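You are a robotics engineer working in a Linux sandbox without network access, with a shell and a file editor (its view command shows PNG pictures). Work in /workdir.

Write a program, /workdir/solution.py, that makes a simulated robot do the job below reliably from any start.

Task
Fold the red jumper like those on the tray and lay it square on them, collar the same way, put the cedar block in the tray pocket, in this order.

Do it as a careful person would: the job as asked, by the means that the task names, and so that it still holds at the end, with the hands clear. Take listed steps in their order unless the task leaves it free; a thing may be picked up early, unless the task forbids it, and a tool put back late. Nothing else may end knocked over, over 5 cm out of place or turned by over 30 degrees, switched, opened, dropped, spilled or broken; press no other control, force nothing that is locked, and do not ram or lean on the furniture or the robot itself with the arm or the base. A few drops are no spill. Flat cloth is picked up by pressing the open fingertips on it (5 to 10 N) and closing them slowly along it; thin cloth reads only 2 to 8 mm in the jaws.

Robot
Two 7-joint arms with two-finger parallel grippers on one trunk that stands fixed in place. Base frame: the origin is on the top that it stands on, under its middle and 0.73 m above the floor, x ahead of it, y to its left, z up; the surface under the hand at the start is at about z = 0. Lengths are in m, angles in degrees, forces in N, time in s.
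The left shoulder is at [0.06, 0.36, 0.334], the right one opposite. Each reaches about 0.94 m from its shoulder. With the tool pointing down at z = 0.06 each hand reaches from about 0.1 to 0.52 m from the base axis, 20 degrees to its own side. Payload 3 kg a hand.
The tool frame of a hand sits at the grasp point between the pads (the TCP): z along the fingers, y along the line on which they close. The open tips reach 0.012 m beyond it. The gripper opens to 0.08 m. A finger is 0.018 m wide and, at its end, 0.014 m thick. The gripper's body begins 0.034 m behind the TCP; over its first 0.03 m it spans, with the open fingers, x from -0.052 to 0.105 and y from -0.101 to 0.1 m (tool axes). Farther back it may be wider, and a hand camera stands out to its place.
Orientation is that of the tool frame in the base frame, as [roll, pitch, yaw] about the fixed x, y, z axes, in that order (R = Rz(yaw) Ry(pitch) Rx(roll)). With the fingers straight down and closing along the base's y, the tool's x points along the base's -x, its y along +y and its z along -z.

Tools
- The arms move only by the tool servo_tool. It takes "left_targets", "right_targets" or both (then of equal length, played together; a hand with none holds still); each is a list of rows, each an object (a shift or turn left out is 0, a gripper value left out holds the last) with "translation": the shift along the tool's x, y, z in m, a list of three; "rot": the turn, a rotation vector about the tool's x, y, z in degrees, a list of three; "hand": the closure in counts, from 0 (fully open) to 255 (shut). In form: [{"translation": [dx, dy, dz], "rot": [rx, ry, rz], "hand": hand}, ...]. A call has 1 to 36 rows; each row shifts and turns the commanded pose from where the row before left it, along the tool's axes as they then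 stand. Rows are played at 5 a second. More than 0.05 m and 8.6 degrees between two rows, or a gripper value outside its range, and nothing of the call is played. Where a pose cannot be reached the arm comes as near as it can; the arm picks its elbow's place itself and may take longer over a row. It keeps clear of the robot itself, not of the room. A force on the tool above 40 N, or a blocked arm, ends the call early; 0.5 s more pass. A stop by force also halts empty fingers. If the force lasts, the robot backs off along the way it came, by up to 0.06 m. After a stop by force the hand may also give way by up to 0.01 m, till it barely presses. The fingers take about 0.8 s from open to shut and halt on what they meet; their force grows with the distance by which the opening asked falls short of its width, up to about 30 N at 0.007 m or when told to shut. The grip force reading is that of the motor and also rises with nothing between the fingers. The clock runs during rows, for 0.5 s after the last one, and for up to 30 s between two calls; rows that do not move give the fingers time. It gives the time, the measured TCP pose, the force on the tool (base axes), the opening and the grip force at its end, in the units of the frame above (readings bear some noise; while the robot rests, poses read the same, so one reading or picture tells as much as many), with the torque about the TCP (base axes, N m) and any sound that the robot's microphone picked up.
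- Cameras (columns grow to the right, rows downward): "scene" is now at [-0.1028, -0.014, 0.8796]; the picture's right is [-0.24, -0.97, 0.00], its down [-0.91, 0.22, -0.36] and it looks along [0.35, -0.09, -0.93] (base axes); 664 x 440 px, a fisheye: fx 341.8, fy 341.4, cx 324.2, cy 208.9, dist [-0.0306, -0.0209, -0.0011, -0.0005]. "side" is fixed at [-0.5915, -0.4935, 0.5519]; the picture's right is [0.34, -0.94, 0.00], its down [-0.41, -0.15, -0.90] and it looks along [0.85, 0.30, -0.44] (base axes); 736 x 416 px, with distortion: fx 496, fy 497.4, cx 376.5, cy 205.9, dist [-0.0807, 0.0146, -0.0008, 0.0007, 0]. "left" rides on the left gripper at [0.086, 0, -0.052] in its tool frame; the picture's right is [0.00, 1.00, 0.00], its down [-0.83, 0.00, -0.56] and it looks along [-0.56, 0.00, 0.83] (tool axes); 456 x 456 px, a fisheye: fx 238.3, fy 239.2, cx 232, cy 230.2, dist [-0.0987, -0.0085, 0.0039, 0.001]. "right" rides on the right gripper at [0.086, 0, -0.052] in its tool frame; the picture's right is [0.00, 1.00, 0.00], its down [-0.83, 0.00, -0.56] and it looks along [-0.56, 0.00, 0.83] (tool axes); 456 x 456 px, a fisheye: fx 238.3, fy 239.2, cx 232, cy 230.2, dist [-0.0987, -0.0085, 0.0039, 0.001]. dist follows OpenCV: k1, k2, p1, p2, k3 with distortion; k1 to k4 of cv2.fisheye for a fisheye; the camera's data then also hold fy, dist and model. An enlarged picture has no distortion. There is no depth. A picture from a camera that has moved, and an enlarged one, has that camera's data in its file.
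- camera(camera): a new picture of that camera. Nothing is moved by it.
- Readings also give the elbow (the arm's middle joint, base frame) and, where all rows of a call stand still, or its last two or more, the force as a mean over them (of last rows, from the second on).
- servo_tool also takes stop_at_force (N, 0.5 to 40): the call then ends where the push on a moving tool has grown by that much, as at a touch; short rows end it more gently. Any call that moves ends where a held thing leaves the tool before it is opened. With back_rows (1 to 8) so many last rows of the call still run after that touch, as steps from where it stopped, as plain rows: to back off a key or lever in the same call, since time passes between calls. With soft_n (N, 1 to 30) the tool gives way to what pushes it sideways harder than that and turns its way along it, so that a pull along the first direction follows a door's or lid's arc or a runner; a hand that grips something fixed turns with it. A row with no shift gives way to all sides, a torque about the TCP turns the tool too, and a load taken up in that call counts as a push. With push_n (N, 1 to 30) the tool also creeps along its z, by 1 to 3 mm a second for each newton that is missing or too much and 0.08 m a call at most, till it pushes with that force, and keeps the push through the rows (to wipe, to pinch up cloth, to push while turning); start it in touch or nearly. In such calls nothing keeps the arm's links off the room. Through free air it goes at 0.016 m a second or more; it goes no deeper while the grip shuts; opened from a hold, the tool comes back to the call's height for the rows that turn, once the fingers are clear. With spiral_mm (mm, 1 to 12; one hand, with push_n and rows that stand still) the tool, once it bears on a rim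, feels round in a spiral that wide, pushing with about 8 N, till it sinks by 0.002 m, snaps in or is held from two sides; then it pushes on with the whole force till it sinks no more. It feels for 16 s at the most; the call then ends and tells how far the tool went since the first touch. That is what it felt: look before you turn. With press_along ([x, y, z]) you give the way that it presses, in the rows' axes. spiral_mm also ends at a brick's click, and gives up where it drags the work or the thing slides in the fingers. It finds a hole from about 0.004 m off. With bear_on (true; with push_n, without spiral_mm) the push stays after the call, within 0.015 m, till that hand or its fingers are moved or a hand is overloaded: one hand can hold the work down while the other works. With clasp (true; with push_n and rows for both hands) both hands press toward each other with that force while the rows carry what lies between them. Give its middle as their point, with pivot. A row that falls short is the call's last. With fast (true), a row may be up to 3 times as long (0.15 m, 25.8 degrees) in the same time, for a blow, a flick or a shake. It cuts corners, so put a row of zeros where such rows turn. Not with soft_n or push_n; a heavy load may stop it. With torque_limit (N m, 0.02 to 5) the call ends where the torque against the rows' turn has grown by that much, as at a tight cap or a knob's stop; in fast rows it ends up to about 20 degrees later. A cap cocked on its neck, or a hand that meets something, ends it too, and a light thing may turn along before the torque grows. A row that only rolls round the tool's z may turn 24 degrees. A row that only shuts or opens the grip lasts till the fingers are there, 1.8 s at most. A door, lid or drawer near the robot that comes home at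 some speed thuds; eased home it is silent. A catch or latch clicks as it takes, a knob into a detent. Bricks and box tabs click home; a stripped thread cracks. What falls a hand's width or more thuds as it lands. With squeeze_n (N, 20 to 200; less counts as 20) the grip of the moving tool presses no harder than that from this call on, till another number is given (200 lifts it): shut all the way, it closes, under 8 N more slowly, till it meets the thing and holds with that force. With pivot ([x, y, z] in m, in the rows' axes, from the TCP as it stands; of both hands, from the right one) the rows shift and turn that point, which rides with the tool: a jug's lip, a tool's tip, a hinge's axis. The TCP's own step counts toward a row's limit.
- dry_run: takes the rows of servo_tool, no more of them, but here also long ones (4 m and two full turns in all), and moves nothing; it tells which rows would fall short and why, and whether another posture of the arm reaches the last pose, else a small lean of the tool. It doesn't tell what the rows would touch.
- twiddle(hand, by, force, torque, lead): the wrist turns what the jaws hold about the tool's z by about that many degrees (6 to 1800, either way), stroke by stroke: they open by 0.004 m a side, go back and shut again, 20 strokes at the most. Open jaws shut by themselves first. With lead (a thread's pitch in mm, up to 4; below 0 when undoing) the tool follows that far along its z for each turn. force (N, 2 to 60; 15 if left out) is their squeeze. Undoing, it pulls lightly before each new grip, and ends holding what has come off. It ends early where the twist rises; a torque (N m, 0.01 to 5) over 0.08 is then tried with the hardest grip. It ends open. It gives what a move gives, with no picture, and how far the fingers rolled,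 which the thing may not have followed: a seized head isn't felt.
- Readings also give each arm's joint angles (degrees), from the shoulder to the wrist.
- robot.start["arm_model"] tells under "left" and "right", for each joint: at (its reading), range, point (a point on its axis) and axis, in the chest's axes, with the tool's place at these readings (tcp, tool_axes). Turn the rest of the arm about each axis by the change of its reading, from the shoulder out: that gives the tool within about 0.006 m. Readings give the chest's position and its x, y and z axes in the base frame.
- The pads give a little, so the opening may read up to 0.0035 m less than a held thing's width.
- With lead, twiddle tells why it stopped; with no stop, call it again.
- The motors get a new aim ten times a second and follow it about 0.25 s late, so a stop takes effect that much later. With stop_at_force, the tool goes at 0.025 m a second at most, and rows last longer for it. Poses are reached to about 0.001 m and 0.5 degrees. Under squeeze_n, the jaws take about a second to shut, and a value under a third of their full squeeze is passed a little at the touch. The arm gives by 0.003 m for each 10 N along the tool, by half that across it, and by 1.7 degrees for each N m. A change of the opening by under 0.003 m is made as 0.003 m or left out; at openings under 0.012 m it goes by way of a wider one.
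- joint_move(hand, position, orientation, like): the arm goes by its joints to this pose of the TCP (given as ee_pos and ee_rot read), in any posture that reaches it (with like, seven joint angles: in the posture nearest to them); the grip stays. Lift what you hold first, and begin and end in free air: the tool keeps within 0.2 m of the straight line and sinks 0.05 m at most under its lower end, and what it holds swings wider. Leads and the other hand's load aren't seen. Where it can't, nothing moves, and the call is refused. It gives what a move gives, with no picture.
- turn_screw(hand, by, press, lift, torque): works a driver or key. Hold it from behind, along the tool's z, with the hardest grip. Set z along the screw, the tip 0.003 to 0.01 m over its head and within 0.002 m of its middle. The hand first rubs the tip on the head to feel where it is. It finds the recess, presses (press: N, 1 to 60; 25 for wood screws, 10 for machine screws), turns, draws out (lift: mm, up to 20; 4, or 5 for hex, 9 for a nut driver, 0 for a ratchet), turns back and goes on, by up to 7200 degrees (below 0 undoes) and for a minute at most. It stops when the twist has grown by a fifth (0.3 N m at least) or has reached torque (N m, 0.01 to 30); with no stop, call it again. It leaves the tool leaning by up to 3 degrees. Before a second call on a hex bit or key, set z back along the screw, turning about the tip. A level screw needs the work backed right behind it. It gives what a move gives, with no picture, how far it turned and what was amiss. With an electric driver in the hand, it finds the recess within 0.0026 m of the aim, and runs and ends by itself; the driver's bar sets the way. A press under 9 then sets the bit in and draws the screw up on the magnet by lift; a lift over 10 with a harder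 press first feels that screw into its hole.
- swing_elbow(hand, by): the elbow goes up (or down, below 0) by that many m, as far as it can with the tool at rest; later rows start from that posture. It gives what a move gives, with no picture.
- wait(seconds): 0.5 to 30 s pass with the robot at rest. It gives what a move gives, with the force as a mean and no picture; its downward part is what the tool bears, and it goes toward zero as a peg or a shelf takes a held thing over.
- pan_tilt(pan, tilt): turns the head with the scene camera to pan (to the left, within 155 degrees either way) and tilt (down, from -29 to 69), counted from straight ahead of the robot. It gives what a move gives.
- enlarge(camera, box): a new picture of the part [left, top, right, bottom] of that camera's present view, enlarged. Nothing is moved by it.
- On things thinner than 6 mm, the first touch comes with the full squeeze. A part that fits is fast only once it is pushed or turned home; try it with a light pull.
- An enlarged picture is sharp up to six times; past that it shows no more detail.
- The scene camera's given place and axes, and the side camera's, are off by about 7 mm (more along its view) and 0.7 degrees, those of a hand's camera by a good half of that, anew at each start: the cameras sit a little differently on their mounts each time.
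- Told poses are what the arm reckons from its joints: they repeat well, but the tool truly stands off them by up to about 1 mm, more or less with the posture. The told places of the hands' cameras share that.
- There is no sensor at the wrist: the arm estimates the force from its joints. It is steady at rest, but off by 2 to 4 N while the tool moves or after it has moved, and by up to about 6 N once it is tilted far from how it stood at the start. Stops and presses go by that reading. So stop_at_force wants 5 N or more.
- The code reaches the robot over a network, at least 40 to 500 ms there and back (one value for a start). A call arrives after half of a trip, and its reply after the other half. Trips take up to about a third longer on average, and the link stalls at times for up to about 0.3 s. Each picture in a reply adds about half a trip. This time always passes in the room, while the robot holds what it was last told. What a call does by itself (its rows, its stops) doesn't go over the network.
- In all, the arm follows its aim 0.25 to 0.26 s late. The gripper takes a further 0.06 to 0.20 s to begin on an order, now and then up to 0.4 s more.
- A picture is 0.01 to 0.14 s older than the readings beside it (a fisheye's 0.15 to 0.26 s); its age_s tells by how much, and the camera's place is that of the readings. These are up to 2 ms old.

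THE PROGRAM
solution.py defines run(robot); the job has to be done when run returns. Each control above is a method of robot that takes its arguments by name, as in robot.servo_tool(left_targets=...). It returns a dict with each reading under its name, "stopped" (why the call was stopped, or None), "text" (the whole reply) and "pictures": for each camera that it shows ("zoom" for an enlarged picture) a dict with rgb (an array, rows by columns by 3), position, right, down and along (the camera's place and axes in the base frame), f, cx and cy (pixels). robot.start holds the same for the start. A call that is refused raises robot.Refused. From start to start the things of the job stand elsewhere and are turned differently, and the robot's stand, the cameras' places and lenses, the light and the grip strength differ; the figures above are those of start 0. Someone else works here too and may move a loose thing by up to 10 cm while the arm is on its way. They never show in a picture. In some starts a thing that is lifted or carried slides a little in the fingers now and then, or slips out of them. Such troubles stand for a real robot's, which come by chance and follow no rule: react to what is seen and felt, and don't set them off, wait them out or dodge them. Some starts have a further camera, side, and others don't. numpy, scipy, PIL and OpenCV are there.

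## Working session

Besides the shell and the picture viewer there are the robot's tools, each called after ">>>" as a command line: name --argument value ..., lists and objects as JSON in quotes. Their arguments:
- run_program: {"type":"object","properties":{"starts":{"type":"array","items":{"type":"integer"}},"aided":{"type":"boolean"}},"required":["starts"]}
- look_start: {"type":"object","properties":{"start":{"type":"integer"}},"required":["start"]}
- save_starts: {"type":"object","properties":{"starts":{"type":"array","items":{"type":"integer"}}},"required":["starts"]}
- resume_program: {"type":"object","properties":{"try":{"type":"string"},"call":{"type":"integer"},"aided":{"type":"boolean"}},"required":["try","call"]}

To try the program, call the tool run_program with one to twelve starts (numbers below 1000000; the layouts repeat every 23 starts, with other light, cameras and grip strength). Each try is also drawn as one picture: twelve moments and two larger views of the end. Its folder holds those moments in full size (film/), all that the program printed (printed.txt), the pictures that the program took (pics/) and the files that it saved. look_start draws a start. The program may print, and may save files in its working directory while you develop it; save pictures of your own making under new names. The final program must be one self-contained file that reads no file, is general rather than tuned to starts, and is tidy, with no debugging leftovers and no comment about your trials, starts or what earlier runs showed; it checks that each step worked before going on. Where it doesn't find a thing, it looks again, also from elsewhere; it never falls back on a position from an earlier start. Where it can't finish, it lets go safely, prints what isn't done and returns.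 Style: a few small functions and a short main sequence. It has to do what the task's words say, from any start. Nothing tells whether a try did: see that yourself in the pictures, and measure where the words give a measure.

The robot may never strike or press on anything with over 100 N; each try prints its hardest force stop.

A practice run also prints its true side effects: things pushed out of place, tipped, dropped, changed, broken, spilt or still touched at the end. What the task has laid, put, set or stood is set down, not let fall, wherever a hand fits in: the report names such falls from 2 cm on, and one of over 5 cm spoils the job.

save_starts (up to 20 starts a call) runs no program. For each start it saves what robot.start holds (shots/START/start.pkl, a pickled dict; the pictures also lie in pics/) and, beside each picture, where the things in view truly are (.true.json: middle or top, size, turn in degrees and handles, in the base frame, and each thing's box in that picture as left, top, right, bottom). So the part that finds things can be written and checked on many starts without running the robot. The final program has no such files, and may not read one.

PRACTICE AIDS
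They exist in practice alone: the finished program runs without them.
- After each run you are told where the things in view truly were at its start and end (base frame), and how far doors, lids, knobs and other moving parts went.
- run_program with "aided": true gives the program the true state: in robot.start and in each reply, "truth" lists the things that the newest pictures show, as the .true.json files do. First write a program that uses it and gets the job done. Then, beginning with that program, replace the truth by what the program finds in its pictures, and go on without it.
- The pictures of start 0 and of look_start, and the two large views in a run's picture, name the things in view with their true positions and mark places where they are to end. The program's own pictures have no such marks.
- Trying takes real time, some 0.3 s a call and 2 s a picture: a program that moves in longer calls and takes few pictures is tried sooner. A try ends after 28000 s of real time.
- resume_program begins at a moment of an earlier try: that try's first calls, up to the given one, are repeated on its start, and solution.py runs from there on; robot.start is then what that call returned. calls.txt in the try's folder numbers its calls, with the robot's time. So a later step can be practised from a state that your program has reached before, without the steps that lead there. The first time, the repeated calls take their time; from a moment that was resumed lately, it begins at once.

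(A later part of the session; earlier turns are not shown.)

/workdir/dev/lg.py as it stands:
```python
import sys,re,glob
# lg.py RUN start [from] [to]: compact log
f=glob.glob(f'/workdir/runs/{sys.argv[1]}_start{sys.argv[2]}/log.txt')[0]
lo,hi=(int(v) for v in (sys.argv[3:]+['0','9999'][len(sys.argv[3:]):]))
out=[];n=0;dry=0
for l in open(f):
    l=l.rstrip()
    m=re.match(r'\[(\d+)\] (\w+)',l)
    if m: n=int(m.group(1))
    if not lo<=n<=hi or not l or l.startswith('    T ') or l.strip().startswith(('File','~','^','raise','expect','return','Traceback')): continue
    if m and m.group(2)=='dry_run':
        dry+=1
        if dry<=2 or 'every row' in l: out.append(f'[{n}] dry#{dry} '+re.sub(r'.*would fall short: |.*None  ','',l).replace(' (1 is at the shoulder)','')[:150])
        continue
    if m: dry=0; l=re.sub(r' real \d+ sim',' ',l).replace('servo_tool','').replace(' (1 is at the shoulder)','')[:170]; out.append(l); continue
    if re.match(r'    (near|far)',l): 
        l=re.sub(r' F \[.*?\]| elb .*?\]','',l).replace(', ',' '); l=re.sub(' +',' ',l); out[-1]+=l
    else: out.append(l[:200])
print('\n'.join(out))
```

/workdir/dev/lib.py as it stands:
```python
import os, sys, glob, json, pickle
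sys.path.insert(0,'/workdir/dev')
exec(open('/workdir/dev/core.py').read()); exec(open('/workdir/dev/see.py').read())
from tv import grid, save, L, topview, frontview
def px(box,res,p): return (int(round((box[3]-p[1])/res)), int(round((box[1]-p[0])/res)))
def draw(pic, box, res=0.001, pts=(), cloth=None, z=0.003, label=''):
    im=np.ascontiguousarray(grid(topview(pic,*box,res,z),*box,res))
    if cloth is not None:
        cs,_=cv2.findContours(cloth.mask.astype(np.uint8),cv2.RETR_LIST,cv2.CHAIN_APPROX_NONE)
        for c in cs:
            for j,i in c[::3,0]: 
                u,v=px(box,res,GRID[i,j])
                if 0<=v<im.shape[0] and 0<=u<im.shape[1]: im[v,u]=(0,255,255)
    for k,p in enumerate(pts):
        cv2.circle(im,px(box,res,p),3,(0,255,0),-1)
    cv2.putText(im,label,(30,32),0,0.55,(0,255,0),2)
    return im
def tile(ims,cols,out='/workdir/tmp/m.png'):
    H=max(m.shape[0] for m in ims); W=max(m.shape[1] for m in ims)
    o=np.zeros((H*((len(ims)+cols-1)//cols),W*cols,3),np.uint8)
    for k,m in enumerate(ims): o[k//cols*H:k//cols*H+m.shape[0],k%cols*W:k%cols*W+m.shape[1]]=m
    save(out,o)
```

```bash
cd /workdir; sed -n 1,300p fin/c_job.py
```

```text
def pinch(b, spots, width, floor=0.0, rows=6, steps=1, force=7):
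    """Press the open fingertips on the cloth and close them along it."""
    for hand, p in spots.items():
        b.go(hand, p + 0.09 * UP)
    if DRY:  #dbg
        b.move({h: [p + UP * (0.07 if p[1] > 0.45 and p[0] < 0.42 else 0.01)] for h, p in spots.items()}, opening=width)  #dbg
        return b.fingers(list(spots), 0)  #dbg
    for again in (0, 1):
        b.move({h: [p] for h, p in spots.items()}, opening=width)
        b.play({h: [{"translation": [0, 0, 0]}] * (rows + 3 * again) for h in spots}, push_n=force)
        for part in np.linspace(1, 0, steps + 1)[1:-1]:
            b.play({h: [{"hand": counts(width * part)}] + [{"translation": [0, 0, 0]}] * 4 for h in spots}, push_n=force)
        bare = {h: b.at(h)[2] < floor + 0.0138 - 0.0008 * again for h in spots}
        closing = [{"hand": counts(width * part)} for part in np.array([0.6, 0.3, 0]) / steps]
        if not b.play({h: [{"translation": [0, 0, -0.003 * bare[h]]}] + closing for h in spots}):
            b.fingers(list(spots), 0)
        spots = {h: p for h, p in spots.items() if not b.has_cloth(h)}
        if not spots:
            return
        log('MISSED', list(spots))  #dbg
        b.move({h: [p + 0.03 * UP] for h, p in spots.items()}, opening=width)
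    raise Trouble("the fingers didn't catch the cloth")


def pair(b, middle, z, half, side, liked=(0, 0), yaws=None):
    """Poses of both hands at either side of a place, wrists apart, with one lean that is in reach of both."""
    leans, tilt = np.mgrid[-55:56:2.5, -40:41:2.5].reshape(2, -1).T, np.interp(half, (0.075, 0.11), (17, 10))
    if DRY: z = max(z, 0.09)  #dbg
    yaws = yaws or {h: heading(side) - 180 * (h == NEAR) for h in HANDS}
    poses = {h: pose(middle + SIDE[h] * half * side, z, yaws[h], -tilt * SIDE[h] * side) for h in HANDS}
    cost = np.linalg.norm((leans - liked) * (1, 2.5), axis=1) + 1e4 * sum(b.strain(h, p, leans + p[4:]) for h, p in poses.items())
    return {h: p + np.r_[0, 0, 0, 0, leans[np.argmin(cost)]] for h, p in poses.items()}


def hanging_place(table):
    return np.array([np.clip(table.edge - 0.1, 0.35, 0.44), np.clip(table.rim + 0.18, 0.2, 0.33)])


def take_end(b, near, way=None):
    """Pinch an end of the jumper with the near hand, and tell by how much the hand is turned from the sleeve's way."""
    def find(pic):
        cloth = Cloth(pic, b.ground(near) + 0.005)
        return cloth.cuff(way or (0, 1)) if way or np.ptp(cloth.points[:, 1]) > 0.45 else cloth.tip()
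    b.tag = 'heap'  #dbg
    (first, _), (xy, inward) = [search(b, NEAR, (max(near[0], 0.25), near[1]), find, 0.45, yaw) for yaw in (-90, 90)]
    log('end', first, xy, inward, b.truth()['own_corners'][:2, :2].ravel() if b.truth() else '')  #dbg
    if np.linalg.norm(first - xy) < 0.03:
        xy = (first + xy) / 2
    floor = PILE_TOP * (b.ground(xy) == PILE_TOP)
    pinch(b, {NEAR: b.stance(NEAR, xy, floor + 0.019, inward)}, 0.045, floor)
    return b.aim[NEAR][3] - inward


def pick_up(b, table):
    """Take the jumper by a cuff if one sticks out, else by the near corner of its fold."""
    b.tag = 'where'  #dbg
    points = search(b, NEAR, (0.3, 0.4), Cloth, 0.45).points
    middle = points.mean(0)
    log('where', middle, np.ptp(points, axis=0))  #dbg
    if middle[1] > 0.5:
        return take_end(b, np.array([0.25, 0.6]))
    return take_end(b, middle, (table.ahead * (-0.6 if table.on_pile(middle) else 0.6), 1))


def trail(b, table, yaw):
    """Hang the jumper up and lower it sideways, so that its lowest end trails on the table; tells where that end is."""
    (x, y), here = hanging_place(table), b.aim[NEAR]
    first = np.clip(here[3], -130, 140)
    b.go(FAR, HOME[FAR])
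    b.move({NEAR: [pose(0.8 * here[:2] + 0.2 * np.array([x, 0.52]), np.clip(here[2] + 0.23, 0.25, 0.45), first),
                   pose((x + 0.04, 0.52), 0.62, (yaw + first) / 2), pose((x, y - 0.08), HANG_HEIGHT, yaw)]}, rest=3)
    b.shot('hangscene', [x, y, 0.35], 0.3)  #dbg
    if b.truth(): log('hang yaw', yaw, 'neck off', wrap(heading(b.truth()['neck'][:2] - b.at(NEAR)[:2]) - (-10 if table.ahead > 0 else 190)), 'length', HANG_HEIGHT - b.truth()['own_corners'][:2, 2].min(), 'held', b.truth()['own_corners'][:2, 2].argmax())  #dbg
    b.move({NEAR: [pose((x, y + dy), z, yaw) for dy, z in ((-0.04, 0.73), (0.08, 0.71), (0.41, 0.42))]}, speed=0.18)
    b.go(FAR, view((x - 0.02, y - 0.08), 0.3, 90, 5))
    b.tag = 'trail'  #dbg
    if DRY: return np.array([x, y - 0.03]), 90  #dbg
    expect(b.has_cloth(NEAR), "the jumper slipped out")
    with suppress(Trouble):
        return Cloth(b.snap(FAR), 0.008).cuff((0, -1))
    return b.at(NEAR)[:2], 90


def take_both_cuffs(b, table, yaw, swap):
    """If the jumper hangs short, the near hand takes its lowest end instead; an odd number of times swaps the cuffs."""
    x, y = hanging_place(table)
    for changes in range(5):
        xy, inward = trail(b, table, yaw)
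        log('cuff', xy, 'beyond', xy[1] - y, inward)  #dbg
        if xy[1] < y + 0.1 and changes % 2 == swap:
            return pinch(b, {FAR: b.stance(FAR, xy, 0.019, inward, [0])}, 0.05)
        b.move({NEAR: [pose((x, y), 0.7, yaw), pose((x - 0.1, y + 0.48), 0.05, yaw)]}, speed=0.2)
        b.let_go([NEAR])
        take_end(b, np.array([x - 0.03, y + 0.2]), (0, -1))
    raise Trouble("no cuff was found")


def spread(b, table):
    """Stretch the jumper between its cuffs and lay it down doubled; the near hand keeps its hold."""
    (x, y), yaw = hanging_place(table), b.aim[NEAR][3]
    middle = max(table.rim + 0.2, 0.38 if table.ahead > 0 else 0.2)
    first, last = (0.23, table.edge - 0.095) if table.ahead > 0 else (table.edge + 0.08, table.edge - 0.255)

    def both(part, z, half, lean=0):
        xy = {h: np.array([first + part * (last - first), middle + SIDE[h] * half]) for h in HANDS}
        if DRY: z = max(z, 0.09)  #dbg
        low = {h: table.ground(xy[h] + [(0, 0), (0.05, 0), (-lean / 270, 0)]).max() + 0.04 for h in HANDS}
        return {h: pose(xy[h], max(z, low[h]), yaw if h == NEAR else 90, (lean, 10 * (h == FAR))) for h in HANDS}
    b.move({NEAR: [pose((x, y + 0.41), 0.42, yaw), pose((x - 0.02, middle + 0.31), 0.4, yaw)],
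            FAR: [pose((x, y - 0.1), 0.25, 90, (0, 15)), pose((x - 0.02, middle - 0.31), 0.4, 90, (0, 20))]})
    b.together(both(0, 0.34, 0.315))
    b.tr()  #dbg
    b.feel(both(0, 0.34, 0.385), 0.015)
    half = (b.at(NEAR)[1] - b.at(FAR)[1]) / 2 - 0.006
    log('taut', half); b.tr(); b.shot('T', [first, middle, 0.22])  #dbg
    if DRY: half = 0.35  #dbg
    else:  #dbg
      \expect(all(map(b.has_cloth, HANDS)), "a cuff slipped out")
    lean = 30 * (table.ahead > 0)
    b.together(both(0.07, 0.25, half), both(0.7, 0.105, half, 0.6 * lean), both(1, 0.045, half, lean), speed=0.15)
    b.tr()  #dbg
    down, pile = both(0.87, 0.025, half - 0.008), table.pile()
    if table.on_pile(down[FAR][:2], 0.05):
        down[FAR][:3] = (*pile.at(*np.clip(pile.of(down[FAR][:2]), (-0.025, -0.01), (0.025, 0.01))), PILE_TOP + 0.04)
    b.together({h: p - 0.015 * UP for h, p in down.items()}, speed=0.12)
    b.let_go([FAR], 0.035)
    return Frame((last - 0.04 * table.ahead, middle), (-table.ahead, 0))


def lay_out(b, table):
    """Get the jumper to lie flat and doubled, sleeves out, with its lower half on top."""
    yaw, swap = 30 * table.ahead - 90 + pick_up(b, table), False
    for turn in (0, 40, 0, -40):
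        try:
            take_both_cuffs(b, table, np.clip(wrap(yaw + turn + 19) - 19, -130, 92), swap)
            swap = False
            f = spread(b, table)
            b.go(FAR, view(f.at(-0.16, 0.09), 0.34, 90, -10))
            b.tag = 'Tlay'  #dbg
            if DRY: b.let_go([NEAR], 0.035); return f, 0.2, 0.25  #dbg
            cloth = Cloth(b.snap(FAR))
            f, lengths, hem = cloth.body(f)
            log('Tlay', f.origin, 'turn', f.turn, 'lengths', lengths, 'hem', hem, 'neck', *([f.of(b.truth()['neck'][:2]), b.truth()['neck'][2], 'cuff', b.truth()['own_corners'][:2, 1].argmax()] if b.truth() else '')); b.shot('Tzoom', [*f.at(0, 0.1), 0], 0.17, FAR)  #dbg
            expect(0.175 < lengths.mean() < 0.23 and np.ptp(lengths) < 0.012 and 0.235 < hem < 0.285, "it didn't lie flat")
            swap = cloth.shoulders_show(f)
            expect(not swap, "its collar lay on top")
            b.let_go([NEAR], 0.035)
            return f, lengths.mean(), hem
        except Trouble as trouble:
            log('TROUBLE', traceback.format_exc()[-300:])  #dbg
            if not b.has_cloth(NEAR):
                raise
            print(f"Hanging the jumper up again: {trouble}")
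            if b.width(FAR) < 0.02:
                b.let_go([FAR])
    raise Trouble("the jumper wouldn't lie flat")


def level_hem(b, f, length, hem):
    """Lift the hem and lay it just short of the collar, so that the body is folded in half."""
    half = hem / 2 - 0.017
    spots = {NEAR: b.stance(NEAR, f.at(half, length - 0.012), 0.019, f.turn - 90, (0, 180)),
             FAR: b.stance(FAR, f.at(-half, length - 0.012), 0.019, f.turn + 90, [0])}
    spots[FAR][4:] = 12 * toward(spots[FAR][3])
    b.go(FAR, spots[FAR] + 0.09 * UP)
    pinch(b, spots, 0.044)

    def both(v, z):
        return pair(b, b.inside(f.at(0, v)), z, half + 0.002, f.side, yaws={h: spots[h][3] for h in HANDS})
    b.together(both(0.11, 0.14), both(0.03, 0.19), both(-0.02, 0.205), both(-0.06, 0.145), speed=0.13)
    b.tr(); b.shot('open', [*f.at(0, 0.07), 0], 0.22)  #dbg
    b.together(both(0.025, 0.125), both(0.088, 0.07), both(0.115, 0.026), speed=0.13)
    b.let_go(HANDS)
    b.tag = 'hem'  #dbg
    if DRY: search(b, NEAR, f.at(0, 0.06), Cloth); return Frame(f.at(0, -0.035), f.along), 0.175  #dbg
    cloth = search(b, NEAR, f.at(0, 0.06), Cloth)
    f, lengths, hem = cloth.body(f)
    log('hem', f.origin, 'turn', f.turn, 'lengths', lengths, 'hem', hem, 'neck', f.of(b.truth()['neck'][:2]) if b.truth() else '', 'caps', f.of(b.truth()['own_corners'][2:, :2]).ravel() if b.truth() else '')  #dbg
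    expect(0.16 < lengths.mean() < 0.2 and np.ptp(lengths) < 0.02, "the body isn't folded in half")
    return f, lengths.mean()


def fold_sleeve(b, table, f, s):
    """Draw a sleeve across the body, which turns that side in with it, and leave its cuff beside the collar."""
    hand, xy = FAR if s < 0 and table.ahead < 0 else NEAR, f.at(s * 0.34, 0.05)
    level = table.ground(xy) + 0.008
    b.tag = 'cuffview'  #dbg
    if DRY: search(b, hand, xy, Cloth, level + 0.3, 0); xy, inward = (table.pile().at(0.025, 0.01), 100) if s < 0 and table.ahead < 0 else (f.at(s * 0.36, 0.03), -90 * s)  #dbg
    else:  #dbg
      \xy, inward = search(b, hand, xy, lambda pic: Cloth(pic, level).cuff(s * f.side), level + 0.3, 0)
    floor = PILE_TOP * table.on_pile(xy)
    log('cuff', hand, xy, f.of(xy), inward, floor)  #dbg
    pinch(b, {hand: b.stance(hand, xy - 0.003 * toward(inward), floor + 0.019, wrap(2 * inward - 180) / 2, [0])}, 0.044, floor)
    if b.truth(): b.tr()  #dbg
    yaw = b.aim[hand][3]
    turn = np.clip(yaw + 120 * s * table.ahead, *((-180, 100) if hand == NEAR else (-40, 250))) - yaw

    def at(u, v, z, part):
        xy = b.inside(f.at(s * u, v))
        lean = (xy[1] > 0.1 and xy[0] < 0.3) * min(333 * z + 35 * (v < 0), 35 if hand == FAR else 50)
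        if DRY: z = max(z, 0.09)  #dbg
        p = b.eased(hand, pose(xy, z, yaw + part * turn, (-lean, 0)))
        p[:3] -= 0.012 * rotation(p)[:, 2]
        return p
    slack = 0 if s < 0 else -0.005 - 0.005 * table.ahead
    b.move({hand: [at(0.26, -0.015, 0.13 - slack / 2, 0.25), at(0.1, -0.025, 0.205 - slack, 0.55), at(-0.065, -0.03, 0.18 - slack, 0.7)]}, speed=0.15)
    b.tr(); b.shot('peel', [*f.at(0, 0.07), 0], 0.22)  #dbg
    b.move({hand: [at(-0.08, 0.03, 0.105, 0.8), at(-0.068, 0.1, 0.06, 1), at(-0.055, 0.13, 0.022, 1)]}, speed=0.12)
    b.tr()  #dbg
    if not DRY:  #dbg
      \expect(b.has_cloth(hand), "a cuff slipped out")
    b.let_go([hand])


def measure_bundle(b, f, length):
    """The frame on the middle of the folded jumper's fold, and its length from there to the collar."""
    def outline(pic):
        if DRY: return [(-0.095, 0.095), (0, 0.175)]  #dbg
        u, v = f.of(Cloth(pic, 0.012).points).T
        log('outline', span(u[(v > 0.07) & (v < 0.12)]), *[span(v[np.abs(u - at) < 0.015]) for at in (-0.06, 0.06)], 'ends', span(u[v < 0.04]), span(u[v > 0.12]))  #dbg
        return span(u[(v > 0.07) & (v < 0.12)]), np.mean([span(v[np.abs(u - at) < 0.015]) for at in (-0.06, 0.06)], axis=0)
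    b.tag = 'two'  #dbg
    sides, ends = np.mean([search(b, NEAR, f.at(0, 0.09), outline, yaw=yaw) for yaw in (90, -90)], axis=0)
    log('package', ends, sides, np.ptp(sides), 'length', length)  #dbg
    expect(0.16 < np.ptp(sides) < 0.218 and np.ptp(ends) > 0.158, "the folded jumper hasn't the pile's size")
    return Frame(f.at(sides.mean(), ends[0]), f.along), min(np.ptp(ends), length + 0.008)


def look_at_pile(b, table, find, yaw=0):
    x, y = table.pile().origin
    return search(b, FAR, (max(x, 0.25), y), find, yaw=yaw)


def measure_pile(b, table):
    """The frame to lay the bundle by: the pile seen from both sides, turned against the slant that the bundle hangs at."""
    b.tag = 'tray2'  #dbg
    views = [look_at_pile(b, table, Table, yaw) for yaw in (180, 0)]
    for t in views: log('table', t.edge, 'rim', t.rim, 'pile', t.pile().origin, t.pile().along, t.size)  #dbg
    table.tray, table.spot = views[-1].tray, views[-1].spot
    piles, slant = [v.pile() for v in views], 0.06 + 0.03 * table.ahead
    return Frame(np.mean([p.at(0.006, 0) for p in piles], axis=0), sum(p.along - slant * p.side for p in piles))


def lay_on_pile(b, table, pile, f, length):
    """Take the bundle by its collar end with both hands and turn it over onto the pile."""
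    bite = 0.055 if table.ahead > 0 else 0.064
    free = length - 0.068
    pinch(b, pair(b, f.at(0, free + bite / 2), 0.028, 0.068, f.side, (1.5 * table.ahead - 4.5) * f.along), bite, rows=10, steps=3, force=9)
    tips = np.array([f.of((b.at(h) + 0.012 * b.axes(h)[:, 2])[:2]) for h in HANDS])
    aside, half = tips[:, 0].mean(), np.ptp(tips[:, 0]) / 2 + 0.004
    log('tips', tips.ravel(), 'aside', aside, 'half', half)  #dbg
    b.together(*[pair(b, f.at(0, free + v), z, half, f.side, (-12, 0)) for v, z in ((0.005, 0.1), (-0.025, 0.21))], speed=0.13)
    b.tr(); b.shot('carry', camera='side')  #dbg

    def at(v, z, lean):
        xy = pile.at(aside, v)
        return pair(b, xy, PILE_TOP + z, half, pile.side, -pile.along * max(lean, min((0.22 - xy[0]) * 400, 45)) * (table.ahead > 0))
    start, end = (-0.093, 0.018) if table.ahead > 0 else (-0.139, 0)
    end += free - length / 2
    b.together(at(0.04 * table.ahead - 0.04, 0.21, 15), at(start, free + 0.04, 25), speed=0.15, rest=2)
    b.tr(); b.shot('over', camera='side')  #dbg
    b.together(at(start, free + 0.012, 25), at(start + 0.04, free + 0.002, 25), at(end - 0.025, 0.07, 25), at(end, 0.043, 25), speed=0.1)
    b.tr(); b.shot('down', camera='side')  #dbg
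    b.fingers(HANDS, 0.045)
    b.together(at(end + 0.01, 0.052, 20), at(end + 0.07, 0.05, 10), at(end + 0.08, 0.14, 10), speed=0.1)
    b.move({h: [pose((0.36, pile.origin[1] + 0.2 * SIDE[h]), 0.26, -70 * SIDE[h])] for h in HANDS})
    if PEEK: b.peek = 1; check_pile(b, table); b.peek = 0  #dbg


def smooth(b, table):
    """Stroke the collar open, then pat the jumper flat at its shoulders and between them."""
    pile = table.pile()

    def at(u, v, z):
        return b.stance(FAR, pile.at(u, v), PILE_TOP + 0.028, heading(pile.side), [0]) + z * UP
    strokes = [at(u, v, z) for u in (-0.04, 0, 0.04) for v, z in ((0.022, 0.035), (0.022, 0.008), (0.09, 0.004), (0.09, 0.035))]
    pats = [at(u, v, z) for u, v in ((0.055, 0.025), (0, -0.015), (-0.055, 0.025)) for z in (0.04, 0, 0.04)]
    b.go(NEAR, HOME[NEAR])
    b.go(FAR, strokes[0] + 0.04 * UP)
    b.fingers([FAR], 0.013)
    b.move({FAR: strokes}, speed=0.12)
    b.fingers([FAR], 0.055)
    b.move({FAR: pats + [pats[-1] + 0.08 * UP]}, speed=0.1)


def check_pile(b, table):
    """See that the jumper lies smooth and square on the pile, in its size, with the collar on top."""
    b.tag = 'final'  #dbg
    cloth, pile = look_at_pile(b, table, lambda pic: Cloth(pic, PILE_TOP + 0.016)), table.pile()
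    edges = np.array([span(c) for c in pile.of(cloth.points).T])
    size, off = np.ptp(edges, axis=1), edges - np.outer(table.size / 2, (-1, 1))
    dark, u, v = cloth.lines(pile, (edges[0].mean(), edges[1, 1]))
    inner = ndimage.binary_erosion(cloth.mask, iterations=5)
    log('FINAL size', size, 'pile', table.size, 'off', off.ravel(), 'fill', len(cloth.points) * CELL ** 2 / size.prod(), 'neck', float(np.percentile(dark[inner & (np.abs(u) < 0.03) & (v > -0.065)], 95)), 'shoulders', float(np.percentile(dark[inner & (np.abs(u) > 0.05) & (np.abs(v + 0.06) < 0.025)], 95)), 'truth', pile.of(b.truth()['corners'][:, :2]).ravel() if b.truth() else '', *([b.truth()['top_z'], b.truth()['centre'][2]] if b.truth() else [])); b.shot('finalzoom', [*table.pile().origin, 0.07], 0.14, FAR); b.shot('end', camera='side')  #dbg
    if getattr(b, 'peek', 0): return  #dbg
    expect(np.abs(off).max() < 0.024 and np.abs(size - table.size).max() < 0.028, "the jumper's edges are off those of the pile")
    expect(len(cloth.points) * CELL ** 2 > 0.88 * size.prod(), "the jumper isn't square")
    expect(np.percentile(dark[inner & (np.abs(u) > 0.05) & (np.abs(v + 0.06) < 0.025)], 95) < 0.063, "the jumper is crumpled")
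```

```bash
cd /workdir; sed -n 300,620p fin/c_job.py
```

```text
    expect(np.percentile(dark[inner & (np.abs(u) > 0.05) & (np.abs(v + 0.06) < 0.025)], 95) < 0.063, "the jumper is crumpled")
    expect(np.percentile(dark[inner & (np.abs(u) < 0.03) & (v > -0.065)], 95) > 0.028, "the collar doesn't show")


def put_jumper(b, table):
    f, length, hem = lay_out(b, table)
    if getattr(b, 'redo', 0): return  #dbg
    f, length = level_hem(b, f, length, hem)
    for s in (-1, 1):
        fold_sleeve(b, table, f, s)
    lay_on_pile(b, table, measure_pile(b, table), *measure_bundle(b, f, length))
    smooth(b, table)
    check_pile(b, table)


def first_in_reach(b, hand, poses, above):
    """The first of the poses that the hand can come down to from this far above, and leave again."""
    for p in poses:
        if b.clear(hand, p, p[None, 4:], -0.008)[0] and b.reaches(hand, [p + above * UP, p, p + above * UP, b.aim[hand]]):
            log('chosen', hand, p)  #dbg
            return p
    raise Trouble(f"the {b.name[hand]} hand can't get there with the block")


def look_for_block(b, table, near):
    b.tag = 'blockview'  #dbg
    return search(b, FAR, near, lambda pic: find_block(pic, table))


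def take_block(b, table, hand, block, skews, leans):
    """Grip the block, by its sides (skew 0) or its ends (90), and lift it; tells how the hand leans to keep it level."""
    b.go(other(hand), HOME[other(hand)])
    entry = b.above(hand, block)
    b.go(hand, entry)
    grips = [(2 * min(abs(skew), abs(skew - 90) + 12) + lean + 2 * abs(tip) + 0.1 * abs(yaw - entry[3]), yaw, lean, tip)
             for skew in skews for yaw in block[3] + skew + np.array([-360, -180, 0, 180]) if abs(yaw - entry[3]) < 115
             for lean in leans for tip in (0, 10, -10)[:len(leans)]]
    p = first_in_reach(b, hand, [pose(block, block[2], yaw, tip * toward(yaw + 90) - lean * toward(yaw))
                                 for _, yaw, lean, tip in sorted(grips)], 0.06)
    b.move({hand: [p + 0.06 * UP]}, opening=0.08)
    b.tag = 'block'  #dbg
    with suppress(Trouble):
        block = find_block(b.snap(hand), table)
    if b.truth('cedar block'): log('block true', b.truth('cedar block')['centre'], b.truth('cedar block')['yaw'])  #dbg
    expect(np.linalg.norm(block[:3] - p[:3]) < 0.02, "the block isn't where it was")
    for aside in (0, 0.005, -0.005):
        p[:2] = block[:2] + aside * toward(p[3] + 90)
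        b.move({hand: [p + 0.025 * UP]})
        if b.feel({hand: p}) or b.at(hand)[2] < p[2] + 0.01:
            b.fingers([hand], 0)
            b.move({hand: [p + 0.06 * UP, entry]}, speed=0.18)
            expect(b.width(hand) > 0.015, "the fingers missed the block")
            b.swing(hand, entry)
            return -p[4:] @ toward(p[3])
        b.move({hand: [b.aim[hand] + 0.015 * UP]})
    raise Trouble("the fingers landed on the block")


def set_block(b, hand, places):
    """Carry the block to the first of the poses that is in reach, lower it till it stands, and let go."""
    p = first_in_reach(b, hand, places, 0.14)
    b.move({hand: [p + 0.14 * UP, p + 0.035 * UP]}, speed=0.18)
    expect(b.width(hand) > 0.015, "the block slipped out")
    for _ in range(2):
        if b.at(hand)[2] > p[2] + 0.015:
            b.feel({hand: p - 0.002 * UP})
    expect(b.at(hand)[2] < p[2] + 0.018, "the block didn't come down all the way")
    b.let_go([hand], min(b.width(hand) + 0.025, 0.08), 0.14)
    b.go(hand, HOME[hand])


def park_block(b, table, block=None):
    """Move the block out of the jumper's way, to where it is easy to take by its ends."""
    block = look_for_block(b, table, (0.27, 0.05)) if block is None else block
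    hand = NEAR if block[1] > min(0, 0.15 - 1.3 * block[0]) else FAR
    lean = take_block(b, table, hand, block, (0, 15, -15, 30, -30, 40, -40, 90), range(0, 45, 5))
    yaws = b.aim[hand][3] + np.array([0, 30, -30, 60, -60, 90, -90, 120])
    set_block(b, hand, [pose(table.park, BLOCK_GRIP, yaw, -lean * toward(yaw)) for yaw in yaws])


def pocket_block(b, table):
    """Take the block by its ends, set it down in the tray's pocket and see that it lies there."""
    block = look_for_block(b, table, table.park)
    if table.in_pocket(block[:2]):
        return
    if np.linalg.norm(block[:2] - table.park) > 0.04:
        park_block(b, table, block)
        block = look_for_block(b, table, table.park)
    hand = FAR if table.ahead > 0 else NEAR
    take_block(b, table, hand, block, [90], [0])
    yaw = wrap(heading(table.tray.along) + 90 * SIDE[hand]) - 90 * SIDE[hand]
    set_block(b, hand, [pose(table.tray.at(u, 0), BLOCK_GRIP + POCKET_FLOOR, yaw + turn) for turn in (0, 12, -12) for u in (0, -0.04, 0.04)])
    expect(table.in_pocket(look_for_block(b, table, b.inside(table.tray.origin))[:2]), "the block isn't in the pocket")


def face_jumper(b):
    """Turn to the side that the jumper lies on; the side that the hands start on is searched first."""
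    side = 1 if b.at(NEAR)[1] + b.at(FAR)[1] > 0 else -1
    b.tag = 'side'  #dbg
    try:
        b.face(side)
        search(b, NEAR, (0.3, 0.6), Cloth)
    except Trouble:
        b.face(-side)
        search(b, NEAR, (0.3, 0.6), Cloth)


def attempt(b, times, step, *arguments):
    for left in reversed(range(times)):
        try:
            return step(b, *arguments)
        except Trouble as trouble:
            log('TROUBLE', traceback.format_exc()[-400:])  #dbg
            b.put_down()
            if not left:
                raise


def run(robot):
    b = Arms(robot)
    try:
        face_jumper(b)
        b.call("pan_tilt", pan=0, tilt=60)
        b.tag = 'tray'  #dbg
        table = search(b, FAR, (0.27, 0), Table)
        log('table', table.edge, 'rim', table.rim, 'pile', table.pile().origin, table.pile().along, table.size)  #dbg
        b.wall, b.ground = table.edge + 0.008 if table.edge > 0.55 else np.inf, table.ground
        b.free = {NEAR: (0.33, table.rim + 0.22), FAR: table.park}
        b.reach = FULL_REACH
        attempt(b, 6, park_block, table)
        b.reach = EASY_REACH
        b.call('pan_tilt', pan=b.mirror[1] * 35, tilt=60); b.shot('scene')  #dbg
        try:
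            if True: attempt(b, TRIES, put_jumper, table)  #dbg
            else:  #dbg
              \attempt(b, 3, put_jumper, table)
        except Trouble as trouble:
            print(f"Not done: the jumper doesn't lie neatly on the pile ({trouble})")
        if REDO: b.redo = 1; log('REDO'); attempt(b, 1, put_jumper, table); return  #dbg
        table.top, b.reach = PILE_TOP + 0.04, FULL_REACH
        if not BLOCKS: return  #dbg
        b.call('pan_tilt', pan=0, tilt=60)  #dbg
        attempt(b, 6, pocket_block, table)
    except Trouble as trouble:
        log('GAVE UP', traceback.format_exc()[-600:]); b.shot('end', camera='side'); b.shot('end')  #dbg
        print(f"Not done: {trouble}")
```

```bash
cd /workdir; python3 dev/raw.py 035 two,carry,over,down 400 4 215; python3 dev/lg.py 035 215 | sed -n '/^package/,/^FINAL/p' | cut -c1-260
```

```text
5
package [-0.003  0.177] [-0.106  0.099] 0.205 length 0.182
[114] joint_move  235.3 near [0.311 0.264 0.118] [-88. -24. -15.] w 0.03 q [-18 -10 32 165 33 50 -104]
[115] joint_move  238.3 far [0.315 0.128 0.118] [ 92. -21. 17.] w 0.0297 q [33 22 25 128 32 33 -63]
[116]   239.7 near [0.312 0.264 0.029] [-88. -19. -17.] w 0.064 q [-18 13 32 165 37 24 -111] far [0.316 0.128 0.029] [ 92. -21. 17.] w 0.0637 q [33 36 26 125 32 23 -68]
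[117]   242.3 near [0.312 0.264 0.028] [-88. -19. -17.] w 0.0637 q [-18 13 32 165 38 22 -111] far [0.316 0.128 0.029] [ 92. -21. 17.] w 0.0632 q [33 36 25 125 32 23 -68]
[118]   244.7 near [0.31 0.262 0.025] [-88. -19. -17.] w 0.0424 q [-18 14 32 165 38 22 -111] far [0.315 0.13 0.025] [ 92. -21. 17.] w 0.0421 q [33 37 25 125 32 22 -67]
[119]   247.4 near [0.31 0.262 0.023] [-88. -19. -17.] w 0.0211 q [-18 15 32 165 38 22 -112] far [0.314 0.131 0.022] [ 92. -21. 17.] w 0.0211 q [34 37 25 124 32 22 -68]
[120]   254.5 near [0.309 0.262 0.022] [-88. -19. -17.] w 0.0084 q [-18 15 32 165 37 22 -111] far [0.314 0.13 0.02 ] [ 92. -21. 17.] w 0.0073 q [33 38 26 124 32 23 -68]
tips [ 0.062  0.138 -0.062  0.139] aside 0.0 half 0.066
[121]   257.1 near [0.254 0.26 0.209] [-88. -37. -17.] w 0.0076 q [-18 -29 28 164 31 83 -101] far [0.256 0.128 0.209] [ 92. -38. 17.] w 0.0046 q [24 13 34 127 41 57 -62]
[123]   261.6 near [ 0.429 -0.051 0.209] [-89. 0. -17.] w 0.0073 q [-18 15 64 135 -2 27 -44] far [ 0.432 -0.182 0.21 ] [91. -0. 17.] w 0.0046 q [8 -14 15 155 33 37 -95]
[125]   265.2 near [ 0.268 -0.053 0.099] [-89. -30. -17.] w 0.0073 q [-14 36 64 143 3 28 -45] far [ 0.272 -0.186 0.099] [ 91. -30. 17.] w 0.0046 q [13 -3 14 164 41 47 -99]
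[126] swing_elbow  267.0  ['left hand out of reach, approached as far as the arm can: row 1'] near [ 0.268 -0.053 0.1 ] [-89. -30. -17.] w 0.0073 q [24 18 31 140 44 38 -73]
[128]   268.4 near [ 0.268 -0.053 0.1 ] [-89. -30. -17.] w 0.0451 q [24 18 31 140 44 38 -73] far [ 0.271 -0.186 0.1 ] [ 91. -30. 17.] w 0.0443 q [13 -3 14 164 41 48 -100]
[129]   271.2 near [ 0.188 -0.054 0.196] [-89. -47. -24.] w 0.0451 q [18 2 38 144 61 63 -78] far [ 0.19 -0.187 0.196] [ 91. -48. 9.] w 0.0446 q [15 -21 15 165 33 81 -84]
[130]   273.6 near [0.36 0.081 0.26 ] [-70. 0. 0.] w 0.0451 q [5 -23 38 149 18 50 -41] far [ 0.36 -0.319 0.261] [ 70. -11. -2.] w 0.0446 q [-7 -33 14 159 8 65 -69]
[131] joint_move  275.5 near [0.45 0.43 0.45] [0. 0. 0.] w 0.0451 q [-10 -30 0 131 0 79 -10]
[132] joint_move  278.8 far [ 0.348 -0.127 0.341] [ 0. -20. 0.] w 0.0446 q [51 -22 -16 138 6 80 35]
FINAL size [0.196 0.193] pile [0.18  0.185] off [ 0.016  0.032 -0.018 -0.01 ] fill 0.845 neck 0.077 shoulders 0.172 truth [-0.061 -0.117  0.103 -0.073  0.098  0.077 -0.069  0.078] 0.101 0.07
```

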